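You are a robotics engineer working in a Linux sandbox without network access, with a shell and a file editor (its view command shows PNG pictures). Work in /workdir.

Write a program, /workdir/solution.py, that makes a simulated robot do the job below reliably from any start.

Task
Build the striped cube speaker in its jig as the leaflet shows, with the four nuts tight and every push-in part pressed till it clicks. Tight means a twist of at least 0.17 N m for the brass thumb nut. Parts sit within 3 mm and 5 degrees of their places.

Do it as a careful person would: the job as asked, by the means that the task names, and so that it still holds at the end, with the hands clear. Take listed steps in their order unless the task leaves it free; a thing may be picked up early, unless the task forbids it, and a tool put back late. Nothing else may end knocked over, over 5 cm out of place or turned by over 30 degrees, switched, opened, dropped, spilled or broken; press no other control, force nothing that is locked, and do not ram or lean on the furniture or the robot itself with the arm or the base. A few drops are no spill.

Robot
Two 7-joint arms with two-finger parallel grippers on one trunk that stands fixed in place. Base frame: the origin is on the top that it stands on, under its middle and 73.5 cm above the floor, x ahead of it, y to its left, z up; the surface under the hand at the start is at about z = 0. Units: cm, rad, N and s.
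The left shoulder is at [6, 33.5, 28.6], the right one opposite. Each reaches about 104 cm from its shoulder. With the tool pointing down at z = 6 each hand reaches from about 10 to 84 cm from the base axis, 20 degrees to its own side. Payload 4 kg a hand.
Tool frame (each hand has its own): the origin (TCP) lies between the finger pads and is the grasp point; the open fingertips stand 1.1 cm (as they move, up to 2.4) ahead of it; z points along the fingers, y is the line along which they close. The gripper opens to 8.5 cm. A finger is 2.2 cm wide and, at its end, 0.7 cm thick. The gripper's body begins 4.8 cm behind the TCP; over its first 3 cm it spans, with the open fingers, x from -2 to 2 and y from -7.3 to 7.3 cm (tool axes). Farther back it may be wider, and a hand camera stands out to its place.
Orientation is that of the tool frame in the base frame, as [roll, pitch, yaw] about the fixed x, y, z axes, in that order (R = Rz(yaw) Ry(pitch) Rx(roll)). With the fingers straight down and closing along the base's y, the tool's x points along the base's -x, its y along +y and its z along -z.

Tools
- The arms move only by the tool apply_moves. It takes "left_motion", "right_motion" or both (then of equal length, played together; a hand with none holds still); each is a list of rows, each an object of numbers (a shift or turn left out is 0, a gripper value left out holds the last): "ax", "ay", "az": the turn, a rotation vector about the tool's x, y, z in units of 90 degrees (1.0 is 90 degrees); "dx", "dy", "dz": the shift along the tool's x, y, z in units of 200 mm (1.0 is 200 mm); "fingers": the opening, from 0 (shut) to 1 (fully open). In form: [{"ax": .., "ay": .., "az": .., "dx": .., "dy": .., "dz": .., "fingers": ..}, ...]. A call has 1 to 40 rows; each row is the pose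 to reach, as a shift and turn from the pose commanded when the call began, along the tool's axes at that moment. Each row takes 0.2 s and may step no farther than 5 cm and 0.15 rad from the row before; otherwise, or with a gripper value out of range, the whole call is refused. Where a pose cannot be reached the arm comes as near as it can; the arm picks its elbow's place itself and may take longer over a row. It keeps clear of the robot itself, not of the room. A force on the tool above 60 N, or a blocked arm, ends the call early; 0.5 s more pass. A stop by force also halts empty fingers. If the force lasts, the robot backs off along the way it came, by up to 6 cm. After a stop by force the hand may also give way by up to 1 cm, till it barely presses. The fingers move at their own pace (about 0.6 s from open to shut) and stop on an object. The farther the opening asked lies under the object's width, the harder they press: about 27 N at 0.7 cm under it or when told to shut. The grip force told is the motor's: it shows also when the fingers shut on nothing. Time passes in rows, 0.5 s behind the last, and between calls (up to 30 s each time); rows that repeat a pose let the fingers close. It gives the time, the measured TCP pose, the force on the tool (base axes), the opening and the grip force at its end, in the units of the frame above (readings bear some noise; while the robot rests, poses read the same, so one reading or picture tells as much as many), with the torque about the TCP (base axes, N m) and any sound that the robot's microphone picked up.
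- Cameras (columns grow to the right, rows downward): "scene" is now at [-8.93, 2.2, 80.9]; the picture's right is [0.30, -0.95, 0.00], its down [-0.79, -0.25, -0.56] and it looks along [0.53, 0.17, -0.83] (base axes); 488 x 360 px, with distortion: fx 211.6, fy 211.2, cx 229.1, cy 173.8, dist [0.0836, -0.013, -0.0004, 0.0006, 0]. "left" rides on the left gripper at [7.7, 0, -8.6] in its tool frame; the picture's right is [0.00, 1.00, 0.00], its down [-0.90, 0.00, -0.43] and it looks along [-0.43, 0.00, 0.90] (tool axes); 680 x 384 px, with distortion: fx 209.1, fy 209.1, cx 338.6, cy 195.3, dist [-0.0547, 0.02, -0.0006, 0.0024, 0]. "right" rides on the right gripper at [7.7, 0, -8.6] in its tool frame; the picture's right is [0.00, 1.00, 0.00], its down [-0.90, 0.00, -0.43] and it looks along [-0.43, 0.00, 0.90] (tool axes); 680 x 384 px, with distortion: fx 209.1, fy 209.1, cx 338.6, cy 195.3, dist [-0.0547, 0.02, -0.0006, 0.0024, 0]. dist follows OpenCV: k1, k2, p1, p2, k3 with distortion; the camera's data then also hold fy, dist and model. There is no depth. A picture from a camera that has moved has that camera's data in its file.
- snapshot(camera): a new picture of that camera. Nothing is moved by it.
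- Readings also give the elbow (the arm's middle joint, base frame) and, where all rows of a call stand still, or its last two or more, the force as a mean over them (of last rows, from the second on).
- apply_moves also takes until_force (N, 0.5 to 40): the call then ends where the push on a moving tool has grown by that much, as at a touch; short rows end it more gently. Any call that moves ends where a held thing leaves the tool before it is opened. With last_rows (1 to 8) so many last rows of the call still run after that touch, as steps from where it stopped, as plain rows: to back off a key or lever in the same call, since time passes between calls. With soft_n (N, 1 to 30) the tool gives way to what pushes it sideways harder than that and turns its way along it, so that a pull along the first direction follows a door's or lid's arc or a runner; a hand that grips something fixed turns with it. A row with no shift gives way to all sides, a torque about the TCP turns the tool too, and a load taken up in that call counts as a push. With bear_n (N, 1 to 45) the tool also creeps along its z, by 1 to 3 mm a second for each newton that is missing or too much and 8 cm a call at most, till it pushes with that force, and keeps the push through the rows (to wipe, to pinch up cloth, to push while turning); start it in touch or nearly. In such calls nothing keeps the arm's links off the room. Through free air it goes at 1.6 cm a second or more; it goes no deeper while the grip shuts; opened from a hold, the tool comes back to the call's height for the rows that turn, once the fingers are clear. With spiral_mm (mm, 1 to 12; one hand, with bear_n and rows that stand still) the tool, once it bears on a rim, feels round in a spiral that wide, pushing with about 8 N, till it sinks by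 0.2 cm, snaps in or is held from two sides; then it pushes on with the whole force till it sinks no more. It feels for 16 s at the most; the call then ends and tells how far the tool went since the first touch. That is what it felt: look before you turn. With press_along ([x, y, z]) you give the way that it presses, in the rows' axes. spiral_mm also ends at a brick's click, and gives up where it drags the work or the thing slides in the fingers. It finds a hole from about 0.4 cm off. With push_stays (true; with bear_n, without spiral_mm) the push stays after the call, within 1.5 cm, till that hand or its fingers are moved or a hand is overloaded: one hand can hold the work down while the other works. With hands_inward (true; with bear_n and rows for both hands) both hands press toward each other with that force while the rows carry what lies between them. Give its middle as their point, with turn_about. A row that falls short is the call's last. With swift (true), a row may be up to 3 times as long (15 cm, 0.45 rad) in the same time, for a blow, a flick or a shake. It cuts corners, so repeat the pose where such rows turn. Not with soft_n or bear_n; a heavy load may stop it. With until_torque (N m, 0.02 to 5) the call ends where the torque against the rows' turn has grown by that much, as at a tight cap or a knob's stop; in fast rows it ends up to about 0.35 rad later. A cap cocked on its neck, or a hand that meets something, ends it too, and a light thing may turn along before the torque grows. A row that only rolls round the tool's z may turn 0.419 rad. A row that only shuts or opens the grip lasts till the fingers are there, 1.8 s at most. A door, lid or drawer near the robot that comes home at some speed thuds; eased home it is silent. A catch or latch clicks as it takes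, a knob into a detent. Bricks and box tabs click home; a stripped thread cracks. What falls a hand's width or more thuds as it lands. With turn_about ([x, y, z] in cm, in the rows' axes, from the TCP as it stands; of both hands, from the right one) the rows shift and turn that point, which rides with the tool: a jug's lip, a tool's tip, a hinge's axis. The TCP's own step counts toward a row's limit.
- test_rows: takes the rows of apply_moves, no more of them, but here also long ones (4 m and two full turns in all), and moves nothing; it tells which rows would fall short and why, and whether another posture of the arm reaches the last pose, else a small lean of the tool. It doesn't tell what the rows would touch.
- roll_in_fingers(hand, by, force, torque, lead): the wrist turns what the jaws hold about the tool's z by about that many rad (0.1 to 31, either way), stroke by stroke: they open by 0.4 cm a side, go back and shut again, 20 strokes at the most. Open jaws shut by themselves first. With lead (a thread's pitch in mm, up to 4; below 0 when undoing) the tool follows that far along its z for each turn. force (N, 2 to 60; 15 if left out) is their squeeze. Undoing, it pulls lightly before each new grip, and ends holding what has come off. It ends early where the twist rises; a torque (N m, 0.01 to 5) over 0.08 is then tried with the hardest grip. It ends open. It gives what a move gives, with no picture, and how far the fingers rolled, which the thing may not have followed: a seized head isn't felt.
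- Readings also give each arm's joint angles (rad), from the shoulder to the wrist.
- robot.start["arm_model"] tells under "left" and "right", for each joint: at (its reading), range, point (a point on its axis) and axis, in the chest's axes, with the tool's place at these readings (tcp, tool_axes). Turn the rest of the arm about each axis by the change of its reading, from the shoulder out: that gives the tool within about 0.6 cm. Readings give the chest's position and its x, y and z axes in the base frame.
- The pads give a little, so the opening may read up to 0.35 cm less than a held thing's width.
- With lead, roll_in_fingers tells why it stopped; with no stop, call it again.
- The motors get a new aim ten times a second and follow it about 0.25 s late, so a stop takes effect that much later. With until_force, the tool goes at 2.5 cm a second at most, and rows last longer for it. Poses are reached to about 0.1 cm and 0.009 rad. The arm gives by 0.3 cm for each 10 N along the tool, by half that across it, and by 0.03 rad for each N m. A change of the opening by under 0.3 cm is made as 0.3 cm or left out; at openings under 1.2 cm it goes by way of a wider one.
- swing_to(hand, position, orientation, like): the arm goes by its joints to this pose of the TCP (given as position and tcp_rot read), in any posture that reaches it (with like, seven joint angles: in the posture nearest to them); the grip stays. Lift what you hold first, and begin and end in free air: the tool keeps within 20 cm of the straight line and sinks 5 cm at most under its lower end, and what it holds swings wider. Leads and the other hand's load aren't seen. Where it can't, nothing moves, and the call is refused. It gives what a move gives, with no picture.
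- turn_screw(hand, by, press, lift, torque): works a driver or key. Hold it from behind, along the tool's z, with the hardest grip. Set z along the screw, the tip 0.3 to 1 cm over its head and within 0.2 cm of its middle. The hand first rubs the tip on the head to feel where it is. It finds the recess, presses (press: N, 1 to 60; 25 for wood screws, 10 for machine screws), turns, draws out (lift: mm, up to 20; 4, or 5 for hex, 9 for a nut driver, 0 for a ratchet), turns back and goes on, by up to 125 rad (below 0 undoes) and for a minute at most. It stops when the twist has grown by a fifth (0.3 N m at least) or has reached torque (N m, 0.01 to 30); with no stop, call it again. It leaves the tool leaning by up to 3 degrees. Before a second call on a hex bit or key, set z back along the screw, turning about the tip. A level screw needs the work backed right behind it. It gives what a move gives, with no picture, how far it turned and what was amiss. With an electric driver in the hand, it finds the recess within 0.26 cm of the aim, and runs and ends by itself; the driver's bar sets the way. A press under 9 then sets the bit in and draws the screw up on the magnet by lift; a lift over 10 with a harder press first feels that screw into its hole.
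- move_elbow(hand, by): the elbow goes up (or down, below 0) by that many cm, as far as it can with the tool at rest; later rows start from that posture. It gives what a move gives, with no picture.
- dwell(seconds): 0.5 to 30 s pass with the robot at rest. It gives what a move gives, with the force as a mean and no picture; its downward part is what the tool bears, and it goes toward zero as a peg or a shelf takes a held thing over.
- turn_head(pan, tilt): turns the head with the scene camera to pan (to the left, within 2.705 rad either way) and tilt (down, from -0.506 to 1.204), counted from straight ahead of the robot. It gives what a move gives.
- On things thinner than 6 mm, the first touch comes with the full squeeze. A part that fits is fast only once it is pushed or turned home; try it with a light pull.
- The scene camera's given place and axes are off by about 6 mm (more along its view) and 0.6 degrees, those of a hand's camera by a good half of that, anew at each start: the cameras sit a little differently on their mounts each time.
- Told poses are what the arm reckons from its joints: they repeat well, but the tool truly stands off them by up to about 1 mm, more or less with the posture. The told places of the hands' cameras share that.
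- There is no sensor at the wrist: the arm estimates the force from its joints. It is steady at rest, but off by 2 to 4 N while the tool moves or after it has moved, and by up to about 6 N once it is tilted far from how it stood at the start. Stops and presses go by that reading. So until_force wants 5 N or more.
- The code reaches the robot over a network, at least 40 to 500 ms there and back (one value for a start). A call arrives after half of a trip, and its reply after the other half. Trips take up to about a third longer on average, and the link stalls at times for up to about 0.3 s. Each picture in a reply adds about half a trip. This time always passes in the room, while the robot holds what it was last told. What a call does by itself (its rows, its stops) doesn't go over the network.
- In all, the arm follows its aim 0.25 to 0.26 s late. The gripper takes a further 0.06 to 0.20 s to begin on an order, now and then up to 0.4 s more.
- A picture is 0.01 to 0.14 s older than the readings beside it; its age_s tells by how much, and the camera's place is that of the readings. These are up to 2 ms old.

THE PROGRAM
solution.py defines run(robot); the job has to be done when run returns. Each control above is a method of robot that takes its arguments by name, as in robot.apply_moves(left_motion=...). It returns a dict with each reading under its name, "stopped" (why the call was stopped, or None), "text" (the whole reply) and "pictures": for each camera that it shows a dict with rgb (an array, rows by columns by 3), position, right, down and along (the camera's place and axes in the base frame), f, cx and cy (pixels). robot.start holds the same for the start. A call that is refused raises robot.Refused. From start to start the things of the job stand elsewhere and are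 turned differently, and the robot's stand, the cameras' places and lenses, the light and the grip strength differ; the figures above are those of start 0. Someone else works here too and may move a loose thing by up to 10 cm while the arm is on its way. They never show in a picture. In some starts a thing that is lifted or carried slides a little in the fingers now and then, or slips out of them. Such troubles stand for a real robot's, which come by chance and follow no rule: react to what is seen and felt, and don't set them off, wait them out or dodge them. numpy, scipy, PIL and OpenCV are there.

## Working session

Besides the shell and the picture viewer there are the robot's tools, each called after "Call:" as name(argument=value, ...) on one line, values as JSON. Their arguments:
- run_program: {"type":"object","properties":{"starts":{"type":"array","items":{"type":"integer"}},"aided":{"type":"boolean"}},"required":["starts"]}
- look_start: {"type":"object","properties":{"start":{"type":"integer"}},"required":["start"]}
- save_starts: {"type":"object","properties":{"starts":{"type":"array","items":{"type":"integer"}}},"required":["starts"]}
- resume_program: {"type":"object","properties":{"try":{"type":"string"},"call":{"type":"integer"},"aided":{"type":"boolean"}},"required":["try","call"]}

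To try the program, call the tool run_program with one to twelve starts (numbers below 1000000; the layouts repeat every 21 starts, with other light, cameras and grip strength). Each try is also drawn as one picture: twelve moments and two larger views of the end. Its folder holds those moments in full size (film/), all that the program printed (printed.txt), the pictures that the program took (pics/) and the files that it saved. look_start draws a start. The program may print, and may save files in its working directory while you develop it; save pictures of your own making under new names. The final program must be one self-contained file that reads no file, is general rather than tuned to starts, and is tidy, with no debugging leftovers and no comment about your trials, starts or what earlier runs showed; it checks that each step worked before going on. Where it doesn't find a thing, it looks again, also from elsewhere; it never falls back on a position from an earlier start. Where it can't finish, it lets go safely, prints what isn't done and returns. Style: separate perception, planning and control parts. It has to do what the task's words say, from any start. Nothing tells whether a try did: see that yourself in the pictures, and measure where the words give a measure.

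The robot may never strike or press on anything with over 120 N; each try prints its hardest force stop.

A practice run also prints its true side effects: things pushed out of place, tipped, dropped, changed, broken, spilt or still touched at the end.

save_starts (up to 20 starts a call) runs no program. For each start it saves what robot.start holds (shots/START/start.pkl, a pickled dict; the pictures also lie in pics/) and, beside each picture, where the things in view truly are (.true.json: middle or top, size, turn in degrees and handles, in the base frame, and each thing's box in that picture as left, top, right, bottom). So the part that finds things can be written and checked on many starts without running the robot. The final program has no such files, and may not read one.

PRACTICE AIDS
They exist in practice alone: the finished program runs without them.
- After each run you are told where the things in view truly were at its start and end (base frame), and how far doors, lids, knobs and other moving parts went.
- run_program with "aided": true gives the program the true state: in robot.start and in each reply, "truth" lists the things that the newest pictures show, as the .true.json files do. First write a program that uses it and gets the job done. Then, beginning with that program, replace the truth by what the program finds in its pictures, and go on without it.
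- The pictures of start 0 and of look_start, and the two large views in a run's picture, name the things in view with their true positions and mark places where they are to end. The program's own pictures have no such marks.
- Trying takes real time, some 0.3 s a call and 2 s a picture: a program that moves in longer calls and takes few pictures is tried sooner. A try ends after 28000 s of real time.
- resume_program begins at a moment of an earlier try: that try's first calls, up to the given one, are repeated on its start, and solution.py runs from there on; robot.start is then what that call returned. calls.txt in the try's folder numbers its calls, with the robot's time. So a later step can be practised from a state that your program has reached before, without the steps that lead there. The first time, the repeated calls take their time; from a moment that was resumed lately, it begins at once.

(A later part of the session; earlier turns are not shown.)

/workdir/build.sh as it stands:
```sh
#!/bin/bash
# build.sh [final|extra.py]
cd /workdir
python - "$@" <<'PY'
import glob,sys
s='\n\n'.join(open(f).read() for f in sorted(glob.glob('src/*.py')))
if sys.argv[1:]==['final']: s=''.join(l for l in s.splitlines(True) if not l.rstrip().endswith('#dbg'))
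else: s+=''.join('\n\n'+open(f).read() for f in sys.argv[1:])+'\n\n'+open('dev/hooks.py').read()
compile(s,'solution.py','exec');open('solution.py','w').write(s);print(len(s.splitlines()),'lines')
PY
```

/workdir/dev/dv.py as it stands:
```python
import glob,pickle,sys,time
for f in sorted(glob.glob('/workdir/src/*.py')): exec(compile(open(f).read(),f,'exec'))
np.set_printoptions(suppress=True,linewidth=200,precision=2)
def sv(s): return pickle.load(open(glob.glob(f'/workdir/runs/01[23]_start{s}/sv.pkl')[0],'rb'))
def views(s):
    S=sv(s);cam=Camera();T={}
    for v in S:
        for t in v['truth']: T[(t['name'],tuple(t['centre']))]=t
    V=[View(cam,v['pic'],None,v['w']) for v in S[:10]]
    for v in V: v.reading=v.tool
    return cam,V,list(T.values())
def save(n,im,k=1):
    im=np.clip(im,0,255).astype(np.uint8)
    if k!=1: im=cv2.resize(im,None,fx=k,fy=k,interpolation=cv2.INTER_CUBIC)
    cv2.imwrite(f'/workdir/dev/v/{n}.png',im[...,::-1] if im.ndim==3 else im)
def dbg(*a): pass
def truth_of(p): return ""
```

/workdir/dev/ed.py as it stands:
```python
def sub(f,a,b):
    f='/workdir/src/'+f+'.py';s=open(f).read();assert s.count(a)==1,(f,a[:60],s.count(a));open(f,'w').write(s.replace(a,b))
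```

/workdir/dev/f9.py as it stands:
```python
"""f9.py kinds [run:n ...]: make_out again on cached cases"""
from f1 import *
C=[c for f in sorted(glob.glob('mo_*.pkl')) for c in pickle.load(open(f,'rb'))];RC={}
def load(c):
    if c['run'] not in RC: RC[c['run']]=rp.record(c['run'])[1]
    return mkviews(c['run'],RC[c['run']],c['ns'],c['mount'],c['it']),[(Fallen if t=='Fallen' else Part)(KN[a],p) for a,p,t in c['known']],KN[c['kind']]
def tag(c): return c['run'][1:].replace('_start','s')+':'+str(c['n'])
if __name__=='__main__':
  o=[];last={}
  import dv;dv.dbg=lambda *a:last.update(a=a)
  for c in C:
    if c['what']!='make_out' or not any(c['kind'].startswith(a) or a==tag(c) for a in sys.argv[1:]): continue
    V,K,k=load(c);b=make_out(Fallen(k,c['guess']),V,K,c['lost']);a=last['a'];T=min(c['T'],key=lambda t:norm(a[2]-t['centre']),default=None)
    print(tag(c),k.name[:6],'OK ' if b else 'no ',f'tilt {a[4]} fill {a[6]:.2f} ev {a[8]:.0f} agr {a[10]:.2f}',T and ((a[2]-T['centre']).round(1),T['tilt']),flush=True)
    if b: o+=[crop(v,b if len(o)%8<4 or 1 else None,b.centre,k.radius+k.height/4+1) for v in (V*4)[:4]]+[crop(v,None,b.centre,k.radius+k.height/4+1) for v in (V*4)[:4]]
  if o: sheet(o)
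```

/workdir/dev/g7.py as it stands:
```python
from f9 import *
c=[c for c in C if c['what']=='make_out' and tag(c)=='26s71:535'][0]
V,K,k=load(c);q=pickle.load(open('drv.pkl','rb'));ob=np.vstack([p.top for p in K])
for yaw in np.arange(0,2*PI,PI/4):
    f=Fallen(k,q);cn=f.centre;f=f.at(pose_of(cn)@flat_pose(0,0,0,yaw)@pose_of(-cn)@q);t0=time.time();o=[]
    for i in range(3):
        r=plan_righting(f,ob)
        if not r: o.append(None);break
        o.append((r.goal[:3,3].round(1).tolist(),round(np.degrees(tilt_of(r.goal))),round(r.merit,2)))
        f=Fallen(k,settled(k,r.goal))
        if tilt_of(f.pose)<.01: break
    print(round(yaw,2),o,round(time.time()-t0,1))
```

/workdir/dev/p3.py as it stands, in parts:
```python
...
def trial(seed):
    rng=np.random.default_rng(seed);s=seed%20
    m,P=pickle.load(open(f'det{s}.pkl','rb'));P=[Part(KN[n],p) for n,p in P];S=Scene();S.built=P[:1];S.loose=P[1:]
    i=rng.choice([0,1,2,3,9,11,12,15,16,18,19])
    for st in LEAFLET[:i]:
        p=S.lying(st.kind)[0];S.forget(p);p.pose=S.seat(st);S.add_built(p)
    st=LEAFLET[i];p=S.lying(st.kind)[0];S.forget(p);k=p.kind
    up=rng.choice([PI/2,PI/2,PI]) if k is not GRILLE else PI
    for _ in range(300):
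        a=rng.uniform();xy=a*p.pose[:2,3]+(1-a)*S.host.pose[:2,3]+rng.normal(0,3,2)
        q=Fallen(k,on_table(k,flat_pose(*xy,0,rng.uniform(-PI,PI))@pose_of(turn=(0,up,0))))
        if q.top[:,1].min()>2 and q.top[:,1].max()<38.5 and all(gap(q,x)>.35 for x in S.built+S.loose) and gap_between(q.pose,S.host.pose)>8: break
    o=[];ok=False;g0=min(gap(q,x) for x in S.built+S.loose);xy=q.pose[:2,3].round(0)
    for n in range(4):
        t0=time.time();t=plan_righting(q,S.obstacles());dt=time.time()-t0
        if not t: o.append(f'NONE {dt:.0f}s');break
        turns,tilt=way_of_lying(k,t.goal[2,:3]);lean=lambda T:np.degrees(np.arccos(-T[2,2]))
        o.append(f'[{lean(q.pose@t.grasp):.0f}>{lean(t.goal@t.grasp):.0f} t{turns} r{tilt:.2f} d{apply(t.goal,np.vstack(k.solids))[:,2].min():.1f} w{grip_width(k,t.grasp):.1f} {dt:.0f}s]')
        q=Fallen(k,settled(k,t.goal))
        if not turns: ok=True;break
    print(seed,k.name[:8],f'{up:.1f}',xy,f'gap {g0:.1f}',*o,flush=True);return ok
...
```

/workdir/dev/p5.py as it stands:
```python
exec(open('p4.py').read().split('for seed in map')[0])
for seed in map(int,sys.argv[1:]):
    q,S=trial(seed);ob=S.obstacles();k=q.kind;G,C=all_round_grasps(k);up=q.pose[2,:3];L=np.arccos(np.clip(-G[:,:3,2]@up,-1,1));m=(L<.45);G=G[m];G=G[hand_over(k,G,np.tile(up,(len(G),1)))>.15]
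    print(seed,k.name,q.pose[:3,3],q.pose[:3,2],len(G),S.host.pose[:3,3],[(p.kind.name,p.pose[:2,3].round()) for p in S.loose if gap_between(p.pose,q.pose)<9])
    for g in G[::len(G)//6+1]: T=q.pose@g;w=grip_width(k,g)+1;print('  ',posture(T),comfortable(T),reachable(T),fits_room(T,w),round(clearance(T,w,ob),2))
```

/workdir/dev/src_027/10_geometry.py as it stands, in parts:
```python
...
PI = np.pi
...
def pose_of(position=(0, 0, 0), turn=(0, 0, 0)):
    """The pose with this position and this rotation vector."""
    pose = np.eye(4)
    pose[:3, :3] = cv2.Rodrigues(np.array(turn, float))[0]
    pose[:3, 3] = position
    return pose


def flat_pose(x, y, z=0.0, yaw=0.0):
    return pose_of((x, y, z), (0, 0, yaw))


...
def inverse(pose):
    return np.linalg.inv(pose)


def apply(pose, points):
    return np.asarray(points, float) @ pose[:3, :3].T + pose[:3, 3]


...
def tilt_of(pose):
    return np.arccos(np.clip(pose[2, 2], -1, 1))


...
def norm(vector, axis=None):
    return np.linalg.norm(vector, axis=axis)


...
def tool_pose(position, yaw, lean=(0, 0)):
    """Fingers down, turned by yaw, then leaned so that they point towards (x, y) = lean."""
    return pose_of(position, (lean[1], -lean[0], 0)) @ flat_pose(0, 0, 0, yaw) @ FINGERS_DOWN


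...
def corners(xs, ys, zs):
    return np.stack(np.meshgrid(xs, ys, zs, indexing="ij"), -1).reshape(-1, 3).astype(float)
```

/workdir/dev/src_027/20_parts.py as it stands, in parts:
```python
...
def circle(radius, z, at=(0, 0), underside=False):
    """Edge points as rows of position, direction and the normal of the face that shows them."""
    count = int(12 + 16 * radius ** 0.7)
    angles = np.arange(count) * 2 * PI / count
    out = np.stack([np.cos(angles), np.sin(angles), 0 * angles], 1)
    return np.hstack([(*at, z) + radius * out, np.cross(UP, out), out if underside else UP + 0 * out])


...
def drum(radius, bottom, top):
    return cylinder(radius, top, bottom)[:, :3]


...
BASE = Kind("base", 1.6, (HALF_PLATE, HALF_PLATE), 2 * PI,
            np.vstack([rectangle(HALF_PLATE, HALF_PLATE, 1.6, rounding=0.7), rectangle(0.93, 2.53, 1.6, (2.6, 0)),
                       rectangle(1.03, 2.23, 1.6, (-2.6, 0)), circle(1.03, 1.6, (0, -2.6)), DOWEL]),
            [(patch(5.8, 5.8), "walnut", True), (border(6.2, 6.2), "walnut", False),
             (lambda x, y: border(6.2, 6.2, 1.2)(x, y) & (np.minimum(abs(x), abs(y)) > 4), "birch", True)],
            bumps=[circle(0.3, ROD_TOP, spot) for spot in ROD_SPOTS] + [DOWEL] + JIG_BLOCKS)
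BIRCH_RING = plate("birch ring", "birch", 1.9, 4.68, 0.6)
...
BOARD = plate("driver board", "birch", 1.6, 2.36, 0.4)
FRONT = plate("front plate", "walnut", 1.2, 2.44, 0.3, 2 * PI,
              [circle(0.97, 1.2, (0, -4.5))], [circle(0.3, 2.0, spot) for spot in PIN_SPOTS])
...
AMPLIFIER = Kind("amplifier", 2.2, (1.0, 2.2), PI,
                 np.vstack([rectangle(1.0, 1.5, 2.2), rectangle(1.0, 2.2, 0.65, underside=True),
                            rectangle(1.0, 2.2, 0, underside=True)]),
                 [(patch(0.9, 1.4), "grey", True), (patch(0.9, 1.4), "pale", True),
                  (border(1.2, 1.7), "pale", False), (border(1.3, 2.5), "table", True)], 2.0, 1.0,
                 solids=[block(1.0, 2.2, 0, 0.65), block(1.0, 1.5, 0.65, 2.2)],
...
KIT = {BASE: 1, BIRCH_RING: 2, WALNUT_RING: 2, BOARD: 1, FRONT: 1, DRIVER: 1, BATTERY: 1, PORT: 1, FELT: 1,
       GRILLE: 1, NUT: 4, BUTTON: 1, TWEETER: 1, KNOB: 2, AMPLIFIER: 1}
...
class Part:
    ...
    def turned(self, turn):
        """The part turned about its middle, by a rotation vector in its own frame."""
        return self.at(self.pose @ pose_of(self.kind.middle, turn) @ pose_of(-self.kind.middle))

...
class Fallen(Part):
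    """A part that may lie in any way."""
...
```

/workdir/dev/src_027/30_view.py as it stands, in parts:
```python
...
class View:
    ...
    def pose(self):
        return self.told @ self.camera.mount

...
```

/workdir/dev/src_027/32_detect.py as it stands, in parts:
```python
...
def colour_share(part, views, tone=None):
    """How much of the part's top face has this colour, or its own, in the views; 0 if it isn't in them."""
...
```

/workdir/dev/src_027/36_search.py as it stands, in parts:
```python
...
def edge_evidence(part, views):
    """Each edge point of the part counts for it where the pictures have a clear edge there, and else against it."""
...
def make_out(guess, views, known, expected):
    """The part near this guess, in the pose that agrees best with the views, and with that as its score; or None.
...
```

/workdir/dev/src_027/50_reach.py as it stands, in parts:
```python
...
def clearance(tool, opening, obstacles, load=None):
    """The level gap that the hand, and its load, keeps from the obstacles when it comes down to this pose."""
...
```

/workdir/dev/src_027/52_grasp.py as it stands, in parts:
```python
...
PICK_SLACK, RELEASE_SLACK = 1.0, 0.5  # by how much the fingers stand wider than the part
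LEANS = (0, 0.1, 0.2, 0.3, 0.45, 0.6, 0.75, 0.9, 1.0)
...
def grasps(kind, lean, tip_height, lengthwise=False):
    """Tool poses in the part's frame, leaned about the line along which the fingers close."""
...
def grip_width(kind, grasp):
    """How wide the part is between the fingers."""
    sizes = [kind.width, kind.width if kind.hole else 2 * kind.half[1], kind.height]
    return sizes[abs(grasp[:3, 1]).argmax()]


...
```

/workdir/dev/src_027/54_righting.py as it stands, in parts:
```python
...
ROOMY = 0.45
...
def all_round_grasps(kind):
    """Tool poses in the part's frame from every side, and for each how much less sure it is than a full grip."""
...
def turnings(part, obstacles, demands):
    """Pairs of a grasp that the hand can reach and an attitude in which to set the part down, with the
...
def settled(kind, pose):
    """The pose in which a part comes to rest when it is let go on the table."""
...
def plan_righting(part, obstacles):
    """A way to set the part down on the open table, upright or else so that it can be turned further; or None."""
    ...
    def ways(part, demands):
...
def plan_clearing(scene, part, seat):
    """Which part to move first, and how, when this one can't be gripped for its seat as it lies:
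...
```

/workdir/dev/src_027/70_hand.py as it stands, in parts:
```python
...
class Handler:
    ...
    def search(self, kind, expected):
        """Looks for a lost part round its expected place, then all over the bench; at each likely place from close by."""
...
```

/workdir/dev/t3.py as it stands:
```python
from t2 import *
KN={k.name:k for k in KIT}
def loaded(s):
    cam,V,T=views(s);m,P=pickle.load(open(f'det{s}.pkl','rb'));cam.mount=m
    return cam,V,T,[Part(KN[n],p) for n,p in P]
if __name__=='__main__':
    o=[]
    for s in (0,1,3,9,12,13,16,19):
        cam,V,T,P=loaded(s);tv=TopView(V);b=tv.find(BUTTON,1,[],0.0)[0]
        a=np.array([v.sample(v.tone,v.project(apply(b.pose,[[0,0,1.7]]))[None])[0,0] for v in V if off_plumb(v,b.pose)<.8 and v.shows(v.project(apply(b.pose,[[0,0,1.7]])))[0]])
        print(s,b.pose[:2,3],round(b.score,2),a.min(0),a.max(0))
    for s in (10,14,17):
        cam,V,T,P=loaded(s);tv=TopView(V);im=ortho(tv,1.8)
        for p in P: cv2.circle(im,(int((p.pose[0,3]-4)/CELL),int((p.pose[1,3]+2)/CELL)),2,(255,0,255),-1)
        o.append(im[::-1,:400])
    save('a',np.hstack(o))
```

View /workdir/dev/v/a.png

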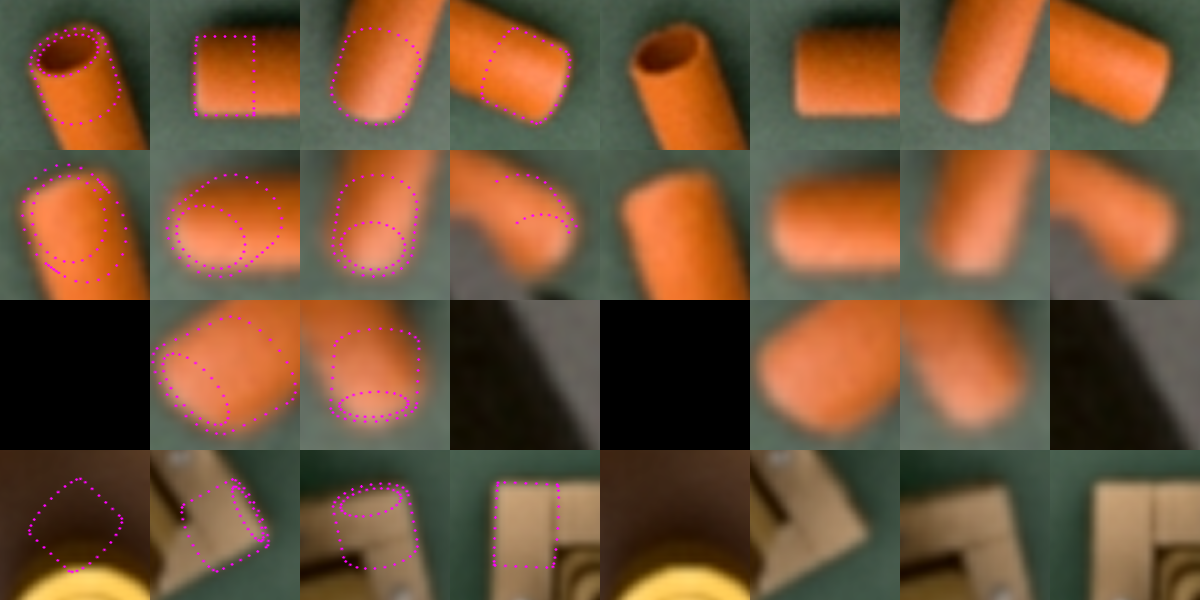

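```bash
cd /workdir/dev; cat > e2.py <<'E'
from ed import sub
sub('36_search','''def likely_places(''','''def shows_its_top(part, views):
    """Whether a part that is taken to lie upside down has its top's colour uppermost after all."""
    return part.pose[2, 2] < -0.7 and colour_share(part.turned((0, PI, 0)), views) > 0.4


def likely_places(''')
sub('36_search','''        option.score = edge_evidence(option, views) * (0.8 if option in leaning else 1) * (1.3 if as_expected else 1)
''','''        option.score = edge_evidence(option, views) * (0.8 if option in leaning else 1) * (1.3 if as_expected else 1)
        if kind is AMPLIFIER and shows_its_top(option, views):  # its fins offer edges to any pose
            option.score = 0
''')
sub('54_righting','''    and how near it is to tipping another way, from 0 to 1."""''','''    and how near it is to tipping another way, from 0 to 1.  An oblong part doesn't stay on its end."""''')
sub('54_righting','''    slopes.sort(-1)
    return turns, slopes[..., 1] / slopes[..., 2]
''','''    on_end = (slopes.argmax(-1) == 1) & (kind.period == PI)
    slopes.sort(-1)
    return turns, np.where(on_end, 1, slopes[..., 1] / slopes[..., 2])
''')
sub('54_righting','''def easy_merit(''','''def fingers_pass(kind, grasp):
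    """Whether the open hand gets to this grasp without meeting the part itself."""
    down = tool_pose((0, 0, 0), 0)
    return clearance(down, grip_width(kind, grasp) + PICK_SLACK, apply(down @ inverse(grasp), kind.bulk)) > 0.35


def easy_merit(''')
sub('54_righting','''def turnings(part, obstacles, demands):''','''def turnings(part, obstacles, demands, tried):''')
sub('54_righting','''    demands: pairs of the most turns that may be left and the least merit of the grasp, to be tried in order."""''','''    demands: pairs of the most turns that may be left and the least merit of the grasp, to be tried in order.
    tried: tool poses that have led nowhere; grasps like those come last."""''')
sub('54_righting','''    grasps, costs = grasps[clear], costs[clear]
''','''    grasps, costs = grasps[clear], costs[clear]
    for tool in tried:
        costs = costs + 4 * (abs(part.pose @ grasps - tool) < (0.3, 0.3, 0.3, 1.2)).all((1, 2))
''')
sub('54_righting','''                merits[index] = easy_merit(kind, part.pose, grasps[index], obstacles)
''','''                grasp = grasps[index]
                merits[index] = easy_merit(kind, part.pose, grasp, obstacles) if fingers_pass(kind, grasp) else -9
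''')
sub('54_righting','''def plan_righting(part, obstacles):''','''def plan_righting(part, obstacles, tried):''')
sub('54_righting','''in turnings(part, obstacles, demands):''','''in turnings(part, obstacles, demands, tried):''')
sub('54_righting','''def plan_clearing(scene, part, seat):''','''def plan_clearing(scene, part, seat, tried):''')
sub('54_righting','''plan_righting(mover, obstacles)''','''plan_righting(mover, obstacles, tried)''')
sub('80_job','''plan_clearing(scene, part, seat)''','''plan_clearing(scene, part, seat, self.tried)''')
sub('80_job','''    was taken from (origin) or lost (lost_at), and how many sounds had been heard before (since)."""''','''    was taken from (origin) or lost (lost_at), the tool's poses of all grips so far (tried), and how many
    sounds had been heard before (since)."""''')
sub('80_job','''        self.since = 0

''','''        self.tried, self.since = [], 0

''')
sub('80_job','''        self.origin = self.lost_at = part.pose
''','''        self.origin = self.lost_at = part.pose
        self.tried.append(part.pose @ grasp)
''')
sub('80_job','''        self.placed, self.origin, self.lost_at, self.since = None, None, None, len(self.arm.sounds)
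''','''        self.placed = self.origin = self.lost_at = None
        self.tried, self.since = [], len(self.arm.sounds)
''')
E
python e2.py; sed -i 's/plan_righting(q,S.obstacles())/plan_righting(q,S.obstacles(),[])/' p3.py; sed -i 's/plan_righting(f,ob)/plan_righting(f,ob,[])/' g7.py; grep -n "plan_clearing\|plan_righting" *.py | grep -v "^e[0-9]"; cat > g9.py <<'E'
from dv import *
for k in KIT:
    if k is BASE: continue
    G,c=all_round_grasps(k);idx=np.random.default_rng(0).permutation(len(G))[:300];t0=time.time()
    down=tool_pose((0,0,0),0);cl=np.array([clearance(down,grip_width(k,g)+PICK_SLACK,apply(down@inverse(g),k.bulk)) for g in G[idx]])
    print(k.name,len(G),len(k.bulk),np.percentile(cl,[5,25,50,75]).round(2),'pass',(cl>.35).mean().round(2),f'{(time.time()-t0)/.3:.1f}ms')
E
python g9.py
```

```text
e_tip.py:14:                t = plan_righting(part, S.obstacles(part))
e_tip.py:15:                if not t and _mode['down'] and n: _mode['down'] = False; t = plan_righting(part, S.obstacles(part))
g7.py:7:        r=plan_righting(f,ob,[])
p2.py:20:            q,g=plan_clearing(S,p,seat);worst=max(worst,time.time()-t0)
p3.py:19:        t0=time.time();t=plan_righting(q,S.obstacles(),[]);dt=time.time()-t0
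p4.py:19:        t0=time.time();t=plan_righting(q,S.obstacles());dt=time.time()-t0
birch ring 1488 1260 [-0.    0.56  0.56  0.65] pass 0.84 0.2ms
walnut ring 1488 1260 [-0.    0.56  0.56  0.65] pass 0.84 0.2ms
driver board 1368 1696 [0.02 0.16 0.45 0.65] pass 0.57 0.2ms
front plate 1368 1664 [0.01 0.18 0.56 0.65] pass 0.59 0.2ms
cone driver 9216 412 [0.65 0.65 0.65 0.65] pass 1.0 0.1ms
battery 3900 250 [0.65 0.65 0.65 0.65] pass 1.0 0.1ms
port tube 9600 130 [0.51 0.65 0.71 0.71] pass 1.0 0.1ms
felt damper 9792 192 [0.65 0.65 0.65 0.65] pass 1.0 0.1ms
grille 9216 219 [0.65 0.65 0.65 0.68] pass 1.0 0.1ms
thumb nut 9768 76 [0.65 0.65 0.65 0.65] pass 1.0 0.1ms
button 9600 48 [0.62 0.62 0.65 0.69] pass 1.0 0.1ms
tweeter 9216 76 [0.56 0.56 0.56 0.6 ] pass 1.0 0.1ms
knob 9600 52 [0.65 0.65 0.71 0.9 ] pass 1.0 0.1ms
amplifier 3672 120 [0.65 0.65 0.65 0.65] pass 1.0 0.1ms
```

```bash
cd /workdir/dev; sed -i 's/plan_clearing(S,p,seat)/plan_clearing(S,p,seat,[])/' p2.py; cat > g10.py <<'E'
from dv import *
for k in (BIRCH_RING,BOARD,FRONT):
    down=tool_pose((0,0,0),0)
    pts=np.vstack([circle(k.hole,z)[:,:3] for z in np.linspace(0,k.height,5)])
    pts=np.vstack([apply(flat_pose(0,0,0,a),pts) for a in (0,.03,.06,.09)])
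    print(k.name,[(l,round(min(clearance(down,grip_width(k,g)+PICK_SLACK,apply(down@inverse(g),pts)) for g in grasps(k,l,k.tip_height)),2)) for l in LEANS])
E
python g10.py | sed 's/np.float64//g'; cat > g11.py <<'E'
from f9 import *
c=[c for c in C if c['what']=='make_out' and tag(c)=='27s77:453'][0]
V,K,k=load(c);b=make_out(Fallen(k,c['guess']),V,K,c['lost']);ob=np.vstack([p.top for p in K]);tried=[]
for i in range(4):
    t0=time.time();r=plan_righting(b,ob,tried);T=b.pose@r.grasp;tried.append(T)
    print(T[:3,3].round(1),T[:3,2].round(2),'w',grip_width(k,r.grasp),'in part',r.grasp[:3,2].round(2),'goal',r.goal[:3,3].round(1),round(np.degrees(tilt_of(r.goal))),round(r.merit,2),round(time.time()-t0,1))
E
python g11.py; timeout 400 python p3.py 0 40 | tail -42 | cut -c1-150
```

```text
birch ring [(0, (0.29)), (0.1, (0.27)), (0.2, (0.26)), (0.3, (0.24)), (0.45, (0.21)), (0.6, (0.18)), (0.75, (0.15)), (0.9, (0.1)), (1.0, (-0.21))]
driver board [(0, (0.15)), (0.1, (0.12)), (0.2, (0.1)), (0.3, (0.08)), (0.45, (0.06)), (0.6, (0.04)), (0.75, (0.01)), (0.9, (-0.03)), (1.0, (-0.06))]
front plate [(0, (0.16)), (0.1, (0.14)), (0.2, (0.13)), (0.3, (0.12)), (0.45, (0.11)), (0.6, (0.1)), (0.75, (0.09)), (0.9, (0.07)), (1.0, (0.05))]
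[46.9 10.8  7. ] [ 0.23  0.01 -0.97] w 3.64 in part [-0.71  0.   -0.71] goal [37.4 14.   3.3] 34 0.7 0.1
[46.9 10.8  7. ] [ 0.23  0.01 -0.97] w 3.64 in part [-0.71  0.   -0.71] goal [37.4 14.   3.3] 34 0.7 0.2
[46.9 10.8  7. ] [ 0.23  0.01 -0.97] w 3.64 in part [-0.71  0.   -0.71] goal [37.4 14.   3.3] 34 0.7 0.2
[46.9 10.8  7. ] [ 0.23  0.01 -0.97] w 3.64 in part [-0.71  0.   -0.71] goal [37.4 14.   3.3] 34 0.7 0.2
0 tweeter 1.6 [27. 36.] gap 9.0 [23>45 t0 r0.31 d-0.0 w1.9 0s]
1 thumb nu 1.6 [35. 31.] gap 1.7 [11>0 t1 r0.00 d0.0 w1.4 0s] [16>45 t0 r0.39 d0.0 w2.4 0s]
2 tweeter 1.6 [45.  9.] gap 2.5 [23>23 t1 r0.00 d0.0 w1.9 0s] [23>45 t0 r0.31 d-0.0 w1.9 0s]
3 knob 1.6 [53. 12.] gap 2.2 [23>45 t0 r0.33 d0.0 w2.0 0s]
4 button 3.1 [62. 26.] gap 7.2 [45>34 t1 r0.24 d0.0 w1.6 1s] [56>23 t0 r0.16 d-0.0 w1.6 0s]
5 button 3.1 [63. 22.] gap 2.1 [45>34 t1 r0.24 d0.0 w1.6 0s] [56>23 t0 r0.16 d-0.0 w1.6 0s]
6 cone dri 1.6 [60. 26.] gap 1.1 [40>45 t0 r0.13 d-0.0 w5.6 0s]
7 grille 3.1 [53. 26.] gap 5.6 [45>45 t1 r0.00 d0.0 w5.8 0s] [56>11 t0 r0.09 d0.0 w5.8 0s]
8 button 1.6 [49. 29.] gap 4.1 [0>0 t1 r0.00 d0.0 w1.6 0s] [23>45 t0 r0.34 d0.1 w1.6 0s]
9 cone dri 3.1 [62. 31.] gap 6.0 [34>45 t1 r0.31 d0.0 w5.6 0s] [22>56 t0 r0.13 d-0.0 w5.6 0s]
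10 knob 3.1 [46. 15.] gap 2.5 [23>23 t2 r0.00 d0.0 w2.0 0s] [56>34 t1 r0.00 d0.0 w2.0 0s] [23>45 t0 r0.33 d-0.0 w2.0 0s]
11 battery 1.6 [47. 24.] gap 0.5 [0>0 t1 r0.00 d0.0 w5.0 0s] [34>45 t0 r0.24 d0.2 w5.0 0s]
12 thumb nu 1.6 [48. 31.] gap 2.0 [11>45 t0 r0.39 d0.4 w2.4 0s]
13 tweeter 3.1 [44. 33.] gap 9.0 [45>45 t1 r0.00 d0.1 w1.9 0s] [23>45 t0 r0.31 d0.0 w1.9 0s]
14 battery 3.1 [49. 21.] gap 0.7 [34>45 t1 r0.16 d0.0 w5.0 0s] [34>45 t0 r0.24 d0.0 w5.0 0s]
15 grille 3.1 [57. 30.] gap 9.0 [45>45 t1 r0.00 d0.0 w5.8 0s] [34>34 t0 r0.09 d-0.0 w5.8 0s]
16 thumb nu 1.6 [46. 24.] gap 3.9 [0>0 t1 r0.00 d0.0 w1.4 0s] [11>45 t0 r0.39 d0.0 w2.4 0s]
17 knob 3.1 [59. 11.] gap 1.1 [23>23 t2 r0.00 d0.0 w2.0 1s] [56>34 t1 r0.00 d0.0 w2.0 0s] [23>45 t0 r0.33 d-0.0 w2.0 0s]
18 tweeter 1.6 [39. 20.] gap 9.0 [0>0 t1 r0.00 d0.0 w1.9 0s] [23>45 t0 r0.31 d-0.0 w1.9 0s]
19 thumb nu 1.6 [39. 32.] gap 6.7 [11>45 t0 r0.39 d0.0 w2.4 0s]
20 tweeter 1.6 [44. 24.] gap 5.1 [11>11 t1 r0.00 d0.0 w1.9 0s] [23>45 t0 r0.31 d-0.0 w1.9 0s]
21 port tub 3.1 [36. 23.] gap 4.0 [0>0 t0 r0.00 d0.0 w2.0 0s]
22 knob 1.6 [44. 12.] gap 4.7 [23>23 t1 r0.00 d0.0 w2.0 0s] [56>34 t0 r0.00 d0.0 w2.0 0s]
23 amplifie 3.1 [44. 21.] gap 0.7 [0>0 t2 r0.00 d0.0 w2.0 0s] NONE 1s
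24 cone dri 1.6 [60. 24.] gap 1.6 [25>56 t0 r0.27 d0.5 w5.6 0s]
25 thumb nu 1.6 [49. 29.] gap 4.0 [45>45 t0 r0.00 d-0.0 w2.4 0s]
26 tweeter 1.6 [37. 17.] gap 9.0 [23>45 t0 r0.31 d-0.0 w1.9 0s]
27 amplifie 3.1 [38. 21.] gap 2.1 [23>45 t1 r0.38 d0.3 w4.4 0s] [34>45 t0 r0.22 d0.1 w4.4 0s]
28 button 3.1 [57. 25.] gap 1.1 [45>34 t1 r0.24 d0.0 w1.6 0s] [56>23 t0 r0.16 d0.0 w1.6 0s]
29 grille 3.1 [48. 30.] gap 9.0 [45>45 t1 r0.00 d0.0 w5.8 0s] [45>23 t0 r0.09 d0.0 w5.8 0s]
30 battery 1.6 [42. 25.] gap 2.8 [0>0 t1 r0.00 d0.0 w5.0 0s] [45>45 t0 r0.00 d0.0 w5.0 0s]
31 thumb nu 3.1 [57. 21.] gap 1.9 [45>34 t1 r0.34 d0.0 w2.4 0s] [45>45 t0 r0.00 d-0.0 w2.4 0s]
32 tweeter 1.6 [37. 20.] gap 9.0 [23>45 t0 r0.31 d-0.0 w1.9 0s]
33 tweeter 1.6 [50. 26.] gap 4.2 [23>45 t0 r0.31 d-0.0 w1.9 0s]
34 amplifie 1.6 [39. 28.] gap 1.6 [34>45 t0 r0.22 d0.1 w4.4 0s]
35 battery 1.6 [50. 23.] gap 2.2 [45>34 t0 r0.24 d0.0 w5.0 0s]
36 cone dri 1.6 [66. 23.] gap 6.1 [0>0 t1 r0.00 d0.0 w5.6 0s] [28>45 t0 r0.00 d0.0 w5.6 0s]
37 battery 3.1 [67. 31.] gap 2.7 [56>23 t1 r0.16 d0.0 w5.0 0s] [45>45 t0 r0.00 d0.0 w5.0 0s]
38 felt dam 1.6 [35. 21.] gap 0.9 [11>11 t1 r0.00 d0.0 w2.7 0s] [34>45 t0 r0.29 d0.0 w2.7 0s]
39 grille 3.1 [55. 29.] gap 8.7 [45>45 t1 r0.00 d0.0 w5.8 0s] [45>23 t0 r0.09 d0.0 w5.8 0s]
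ok 39 of 40
```

```bash
cd /workdir/dev; cat > e3.py <<'E'
from ed import sub
sub('54_righting','''def fingers_pass(kind, grasp):
    """Whether the open hand gets to this grasp without meeting the part itself."""
    down = tool_pose((0, 0, 0), 0)
    return clearance(down, grip_width(kind, grasp) + PICK_SLACK, apply(down @ inverse(grasp), kind.bulk)) > 0.35


''','')
sub('54_righting','''@lru_cache(maxsize=None)
def all_round''','''def fingers_pass(kind, grasp):
    """Whether the open hand gets to this grasp of a plate without meeting its faces or the rim of its hole."""
    down = tool_pose((0, 0, 0), 0)
    points = np.vstack([kind.bulk, drum(kind.hole, 0, kind.height)])
    return clearance(down, grip_width(kind, grasp) + PICK_SLACK, apply(down @ inverse(grasp), points)) > 0.1


@lru_cache(maxsize=None)
def all_round''')
sub('54_righting','''            if nearest > -5:
                for aside, depth in corners((0, -0.6, 0.6), depths, [0])[:, :2]:
                    found.append(aim @ pose_of((aside, 0, depth - reach)))
                    costs.append(0.3 * abs(aside) + 0.6 * (0.8 - depth) + 0.15 * norm(hold[:3, 3] - kind.middle) * (not kind.hole))
''','''            off_middle = 0 if kind.hole else norm(hold[:3, 3] - kind.middle)
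            for aside, depth in corners((0, -0.6, 0.6), depths, [0])[:, :2] if nearest > -5 else ():
                grasp = aim @ pose_of((aside, 0, depth - reach))
                if not kind.hole or fingers_pass(kind, grasp):
                    found.append(grasp)
                    costs.append(0.3 * abs(aside) + 0.6 * (0.8 - depth) + 0.15 * off_middle)
''')
sub('54_righting','''    for tool in tried:
        costs = costs + 4 * (abs(part.pose @ grasps - tool) < (0.3, 0.3, 0.3, 1.2)).all((1, 2))
''','')
sub('54_righting','''                grasp = grasps[index]
                merits[index] = easy_merit(kind, part.pose, grasp, obstacles) if fingers_pass(kind, grasp) else -9
''','''                stale = any((abs(part.pose @ grasps[index] - tool) < (0.3, 0.3, 0.3, 1.2)).all() for tool in tried)
                merits[index] = min(easy_merit(kind, part.pose, grasps[index], obstacles), -0.5 if stale else 9)
''')
sub('54_righting','''    for turns, options in islice(ways(part, [(fewer, ROOMY), (fewer, 0.2), (2, ROOMY), (2, 0), (2, -0.7)]), 12):
        for option in options:
            if not turns or any(ways(Fallen(kind, settled(kind, option.goal)), [(turns - 1, ROOMY)])):
                return option
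    return None
''','''    first = None
    for turns, options in islice(ways(part, [(fewer, ROOMY), (fewer, 0.2), (2, ROOMY), (2, 0), (2, -0.7)]), 12):
        first = first or options[0]
        for option in options:
            if not turns or any(ways(Fallen(kind, settled(kind, option.goal)), [(turns - 1, ROOMY)])):
                return option
    return first
''')
E
python e3.py; python g11.py; python - <<'E'
import re
s=open('p3.py').read().replace("i=rng.choice([0,1,2,3,9,11,12,15,16,18,19])","i=rng.choice([0,0,1])")
open('p5.py','w').write(s)
E
timeout 400 python p5.py 0 30 | cut -c1-170
```

```text
[46.7 10.8  6.7] [ 0.73  0.01 -0.68] w 3.64 in part [-0.2   0.   -0.98] goal [72.2 12.   1.2] 11 0.72 0.6
[46.7 10.8  6.7] [ 0.73  0.01 -0.68] w 3.64 in part [-0.2   0.   -0.98] goal [72.2 12.   1.2] 11 0.72 0.1
[46.7 10.8  6.7] [ 0.73  0.01 -0.68] w 3.64 in part [-0.2   0.   -0.98] goal [72.2 12.   1.2] 11 0.72 0.1
[46.7 10.8  6.7] [ 0.73  0.01 -0.68] w 3.64 in part [-0.2   0.   -0.98] goal [72.2 12.   1.2] 11 0.72 0.1
0 battery 1.6 [44. 23.] gap 4.2 [0>0 t1 r0.00 d0.0 w5.0 0s] [34>45 t0 r0.24 d0.0 w5.0 0s]
1 amplifie 1.6 [40. 25.] gap 1.4 [0>0 t1 r0.00 d0.0 w2.2 0s] [34>45 t0 r0.22 d0.0 w4.4 0s]
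2 battery 1.6 [47. 22.] gap 0.6 [0>0 t1 r0.00 d0.0 w5.0 0s] [34>45 t0 r0.24 d0.0 w5.0 0s]
3 battery 1.6 [49. 23.] gap 2.9 [11>11 t1 r0.00 d0.0 w5.0 0s] [34>45 t0 r0.24 d0.0 w5.0 0s]
4 battery 3.1 [43. 20.] gap 1.2 [34>45 t1 r0.16 d0.0 w5.0 0s] [34>45 t0 r0.24 d0.0 w5.0 0s]
5 battery 3.1 [46. 21.] gap 3.0 [0>0 t2 r0.00 d0.0 w1.8 0s] [23>45 t1 r0.34 d-0.0 w5.0 0s] [34>45 t0 r0.24 d0.2 w5.0 0s]
6 amplifie 1.6 [42. 27.] gap 0.4 [0>0 t1 r0.00 d0.0 w2.2 0s] [34>45 t0 r0.22 d0.1 w4.4 0s]
7 battery 1.6 [45. 24.] gap 2.1 [0>0 t1 r0.00 d0.0 w5.0 0s] [34>45 t0 r0.24 d0.2 w5.0 0s]
8 battery 1.6 [40. 22.] gap 1.6 [0>0 t1 r0.00 d0.0 w5.0 0s] [45>34 t0 r0.24 d0.0 w5.0 0s]
9 amplifie 3.1 [46. 19.] gap 0.5 [45>23 t1 r0.38 d0.0 w4.4 0s] [34>45 t0 r0.22 d0.0 w4.4 0s]
10 battery 3.1 [41. 20.] gap 1.7 [34>45 t1 r0.16 d0.0 w5.0 0s] [34>45 t0 r0.24 d0.2 w5.0 0s]
11 amplifie 1.6 [37. 21.] gap 0.4 [0>0 t1 r0.00 d0.0 w2.2 0s] [34>45 t0 r0.22 d0.4 w4.4 0s]
12 amplifie 1.6 [39. 25.] gap 2.8 [34>45 t0 r0.22 d0.1 w4.4 0s]
13 battery 3.1 [58. 21.] gap 0.6 [23>45 t1 r0.34 d0.0 w5.0 0s] [34>45 t0 r0.24 d0.0 w5.0 0s]
14 amplifie 3.1 [37. 20.] gap 1.5 [23>45 t1 r0.38 d0.0 w4.4 0s] [34>45 t0 r0.22 d0.1 w4.4 0s]
15 battery 3.1 [51. 25.] gap 2.7 [0>0 t2 r0.00 d0.0 w1.8 0s] [23>45 t1 r0.34 d-0.0 w5.0 0s] [34>45 t0 r0.24 d0.2 w5.0 0s]
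16 amplifie 1.6 [49. 20.] gap 0.7 [11>11 t1 r0.00 d0.0 w4.4 0s] [34>45 t0 r0.22 d0.1 w4.4 0s]
17 battery 3.1 [71. 35.] gap 5.5 [23>45 t1 r0.34 d-0.0 w5.0 0s] [34>45 t0 r0.24 d0.0 w5.0 0s]
18 battery 1.6 [60. 32.] gap 4.3 [45>45 t0 r0.00 d0.0 w5.0 0s]
19 amplifie 1.6 [40. 26.] gap 1.5 [34>45 t0 r0.22 d0.4 w4.4 0s]
20 battery 1.6 [46. 19.] gap 0.8 [45>45 t0 r0.00 d0.0 w5.0 0s]
21 amplifie 3.1 [40. 26.] gap 1.2 [45>34 t1 r0.18 d0.0 w4.4 0s] [34>45 t0 r0.22 d0.1 w4.4 0s]
22 battery 1.6 [48. 29.] gap 0.4 [0>0 t1 r0.00 d0.0 w2.2 0s] [34>45 t0 r0.24 d0.0 w5.0 0s]
23 amplifie 3.1 [44. 21.] gap 0.7 [0>0 t2 r0.00 d0.0 w2.0 0s] [23>45 t1 r0.38 d0.0 w4.4 1s] [34>23 t1 r0.18 d0.0 w4.4 0s] [34>45 t0 r0.22 d0.1 w4.4 0s]
24 amplifie 1.6 [46. 16.] gap 0.9 [11>11 t1 r0.00 d0.0 w4.4 0s] [34>45 t0 r0.22 d0.1 w4.4 0s]
25 amplifie 1.6 [41. 21.] gap 0.5 [0>0 t1 r0.00 d0.0 w4.4 0s] [34>45 t0 r0.22 d0.0 w4.4 0s]
26 battery 1.6 [40. 24.] gap 1.1 [0>0 t1 r0.00 d0.0 w2.2 0s] [34>45 t0 r0.24 d0.0 w5.0 0s]
27 amplifie 3.1 [38. 21.] gap 2.1 [23>45 t1 r0.38 d0.3 w4.4 0s] [34>45 t0 r0.22 d0.1 w4.4 0s]
28 amplifie 3.1 [39. 23.] gap 1.8 [34>45 t1 r0.18 d0.1 w4.4 1s] [11>11 t1 r0.00 d0.0 w2.2 0s] [34>45 t0 r0.22 d0.1 w4.4 0s]
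29 battery 1.6 [45. 19.] gap 0.4 [0>0 t1 r0.00 d0.0 w2.2 0s] [34>45 t0 r0.24 d0.2 w5.0 0s]
ok 30 of 30
```

```bash
cd /workdir; cat > dev/s6.py <<'E'
import glob,re,numpy as np
R=[]
for f in sorted(glob.glob('/workdir/runs/02[3-9]_*/log.txt')+glob.glob('/workdir/runs/03*/log.txt')):
    L=open(f).read().splitlines()
    for i,l in enumerate(L):
        m=re.search(r'DROP (.*) at \[(.*?)\] v (\d+)',l)
        if not m: continue
        k=m[1];p=np.array(eval(m[2].replace(' ',',')if ',' not in m[2] else m[2]));out=None
        for x in L[i+1:]:
            if 'DROP' in x or 'transfer' in x or 'staging' in x: break
            n=re.search(r'made out (.*) \[(.*?)\] tilt (\d+) fill (\S+) ev (\S+)',x)
            if n and float(n[5])>40: out=(np.array(eval(n[2])),int(n[3]))
        R.append((k,p[2],int(m[3]),p[:2],out))
for k,z,v,p,o in sorted(R,key=lambda r:r[:2]):
    if k in ('button','knob','tweeter','thumb nut','port tube'): print(k[:6],z,v,p,'->',o and (f'{np.linalg.norm(o[0][:2]-p):.1f}',o[0][:2].round().tolist(),'t',o[1]))
E
python dev/s6.py | cut -c1-80
```

```text
button 3.8 16 [62.8 28.1] -> ('1.0', [63.0, 27.0], 't', 0)
button 7.0 19 [57.2 28.5] -> ('0.7', [57.0, 29.0], 't', 0)
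button 13.8 7 [54.5 28. ] -> None
button 15.1 20 [56.1 22.3] -> ('3.9', [57.0, 26.0], 't', 180)
button 15.1 20 [63.9 22.2] -> ('22.5', [82.0, 9.0], 't', 90)
button 15.1 9 [58.2 28.4] -> None
knob 1.2 0 [34.  27.5] -> ('1.0', [33.0, 27.0], 't', 0)
knob 1.2 0 [30. 17.] -> ('0.5', [30.0, 17.0], 't', 0)
knob 1.6 2 [32.  21.5] -> ('3.0', [29.0, 22.0], 't', 0)
knob 6.9 19 [41.9 24.2] -> ('0.5', [42.0, 25.0], 't', 0)
knob 13.6 0 [52.4 12.2] -> ('0.2', [53.0, 12.0], 't', 19)
knob 15.1 17 [49.8 25.5] -> ('25.3', [40.0, 2.0], 't', 90)
port t 3.8 7 [57.   9.5] -> ('1.8', [55.0, 9.0], 't', 90)
port t 4.5 18 [47.7 17.5] -> ('0.6', [47.0, 18.0], 't', 0)
port t 6.9 7 [45.7 15.6] -> ('0.1', [46.0, 16.0], 't', 180)
port t 8.4 20 [47.6 19.5] -> ('0.2', [47.0, 20.0], 't', 0)
port t 9.5 10 [47.6 15.3] -> ('0.0', [48.0, 15.0], 't', 0)
port t 10.0 15 [57.   9.3] -> ('12.6', [47.0, 2.0], 't', 90)
port t 11.4 6 [52.7 17.3] -> ('3.2', [52.0, 20.0], 't', 90)
thumb  3.8 16 [53.1 21.7] -> ('0.7', [53.0, 22.0], 't', 0)
thumb  3.8 16 [47.5 22.5] -> ('0.4', [47.0, 23.0], 't', 0)
thumb  3.8 16 [49.3 26. ] -> ('0.5', [49.0, 26.0], 't', 1)
thumb  4.0 11 [47.4 26.5] -> ('3.1', [46.0, 29.0], 't', 0)
thumb  4.0 8 [57.5 32. ] -> ('1.9', [57.0, 34.0], 't', 0)
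thumb  4.0 6 [44.2 31.9] -> ('4.8', [49.0, 32.0], 't', 0)
thumb  4.0 4 [40.2 33.6] -> ('0.2', [40.0, 34.0], 't', 0)
thumb  7.0 19 [41.8 21.2] -> ('0.1', [42.0, 21.0], 't', 0)
thumb  7.0 19 [42.3 23.3] -> ('0.1', [42.0, 23.0], 't', 0)
thumb  7.0 8 [49.6 29.3] -> ('0.9', [49.0, 30.0], 't', 0)
thumb  13.7 0 [57.4 16.6] -> ('22.8', [39.0, 30.0], 't', 0)
thumb  15.2 4 [49.  25.3] -> ('16.5', [35.0, 33.0], 't', 0)
thumb  15.2 10 [45.6 23.6] -> ('7.9', [43.0, 31.0], 't', 0)
tweete 3.8 17 [48.2 25.8] -> ('2.1', [47.0, 28.0], 't', 90)
tweete 15.8 18 [50.6 11.5] -> None
tweete 15.8 19 [48.8  9.7] -> None
```

```bash
cd /workdir; ./build.sh dev/e_drop2.py; rm -rf dev/src_028; cp -r src dev/src_028
```

```text
2306 lines
```

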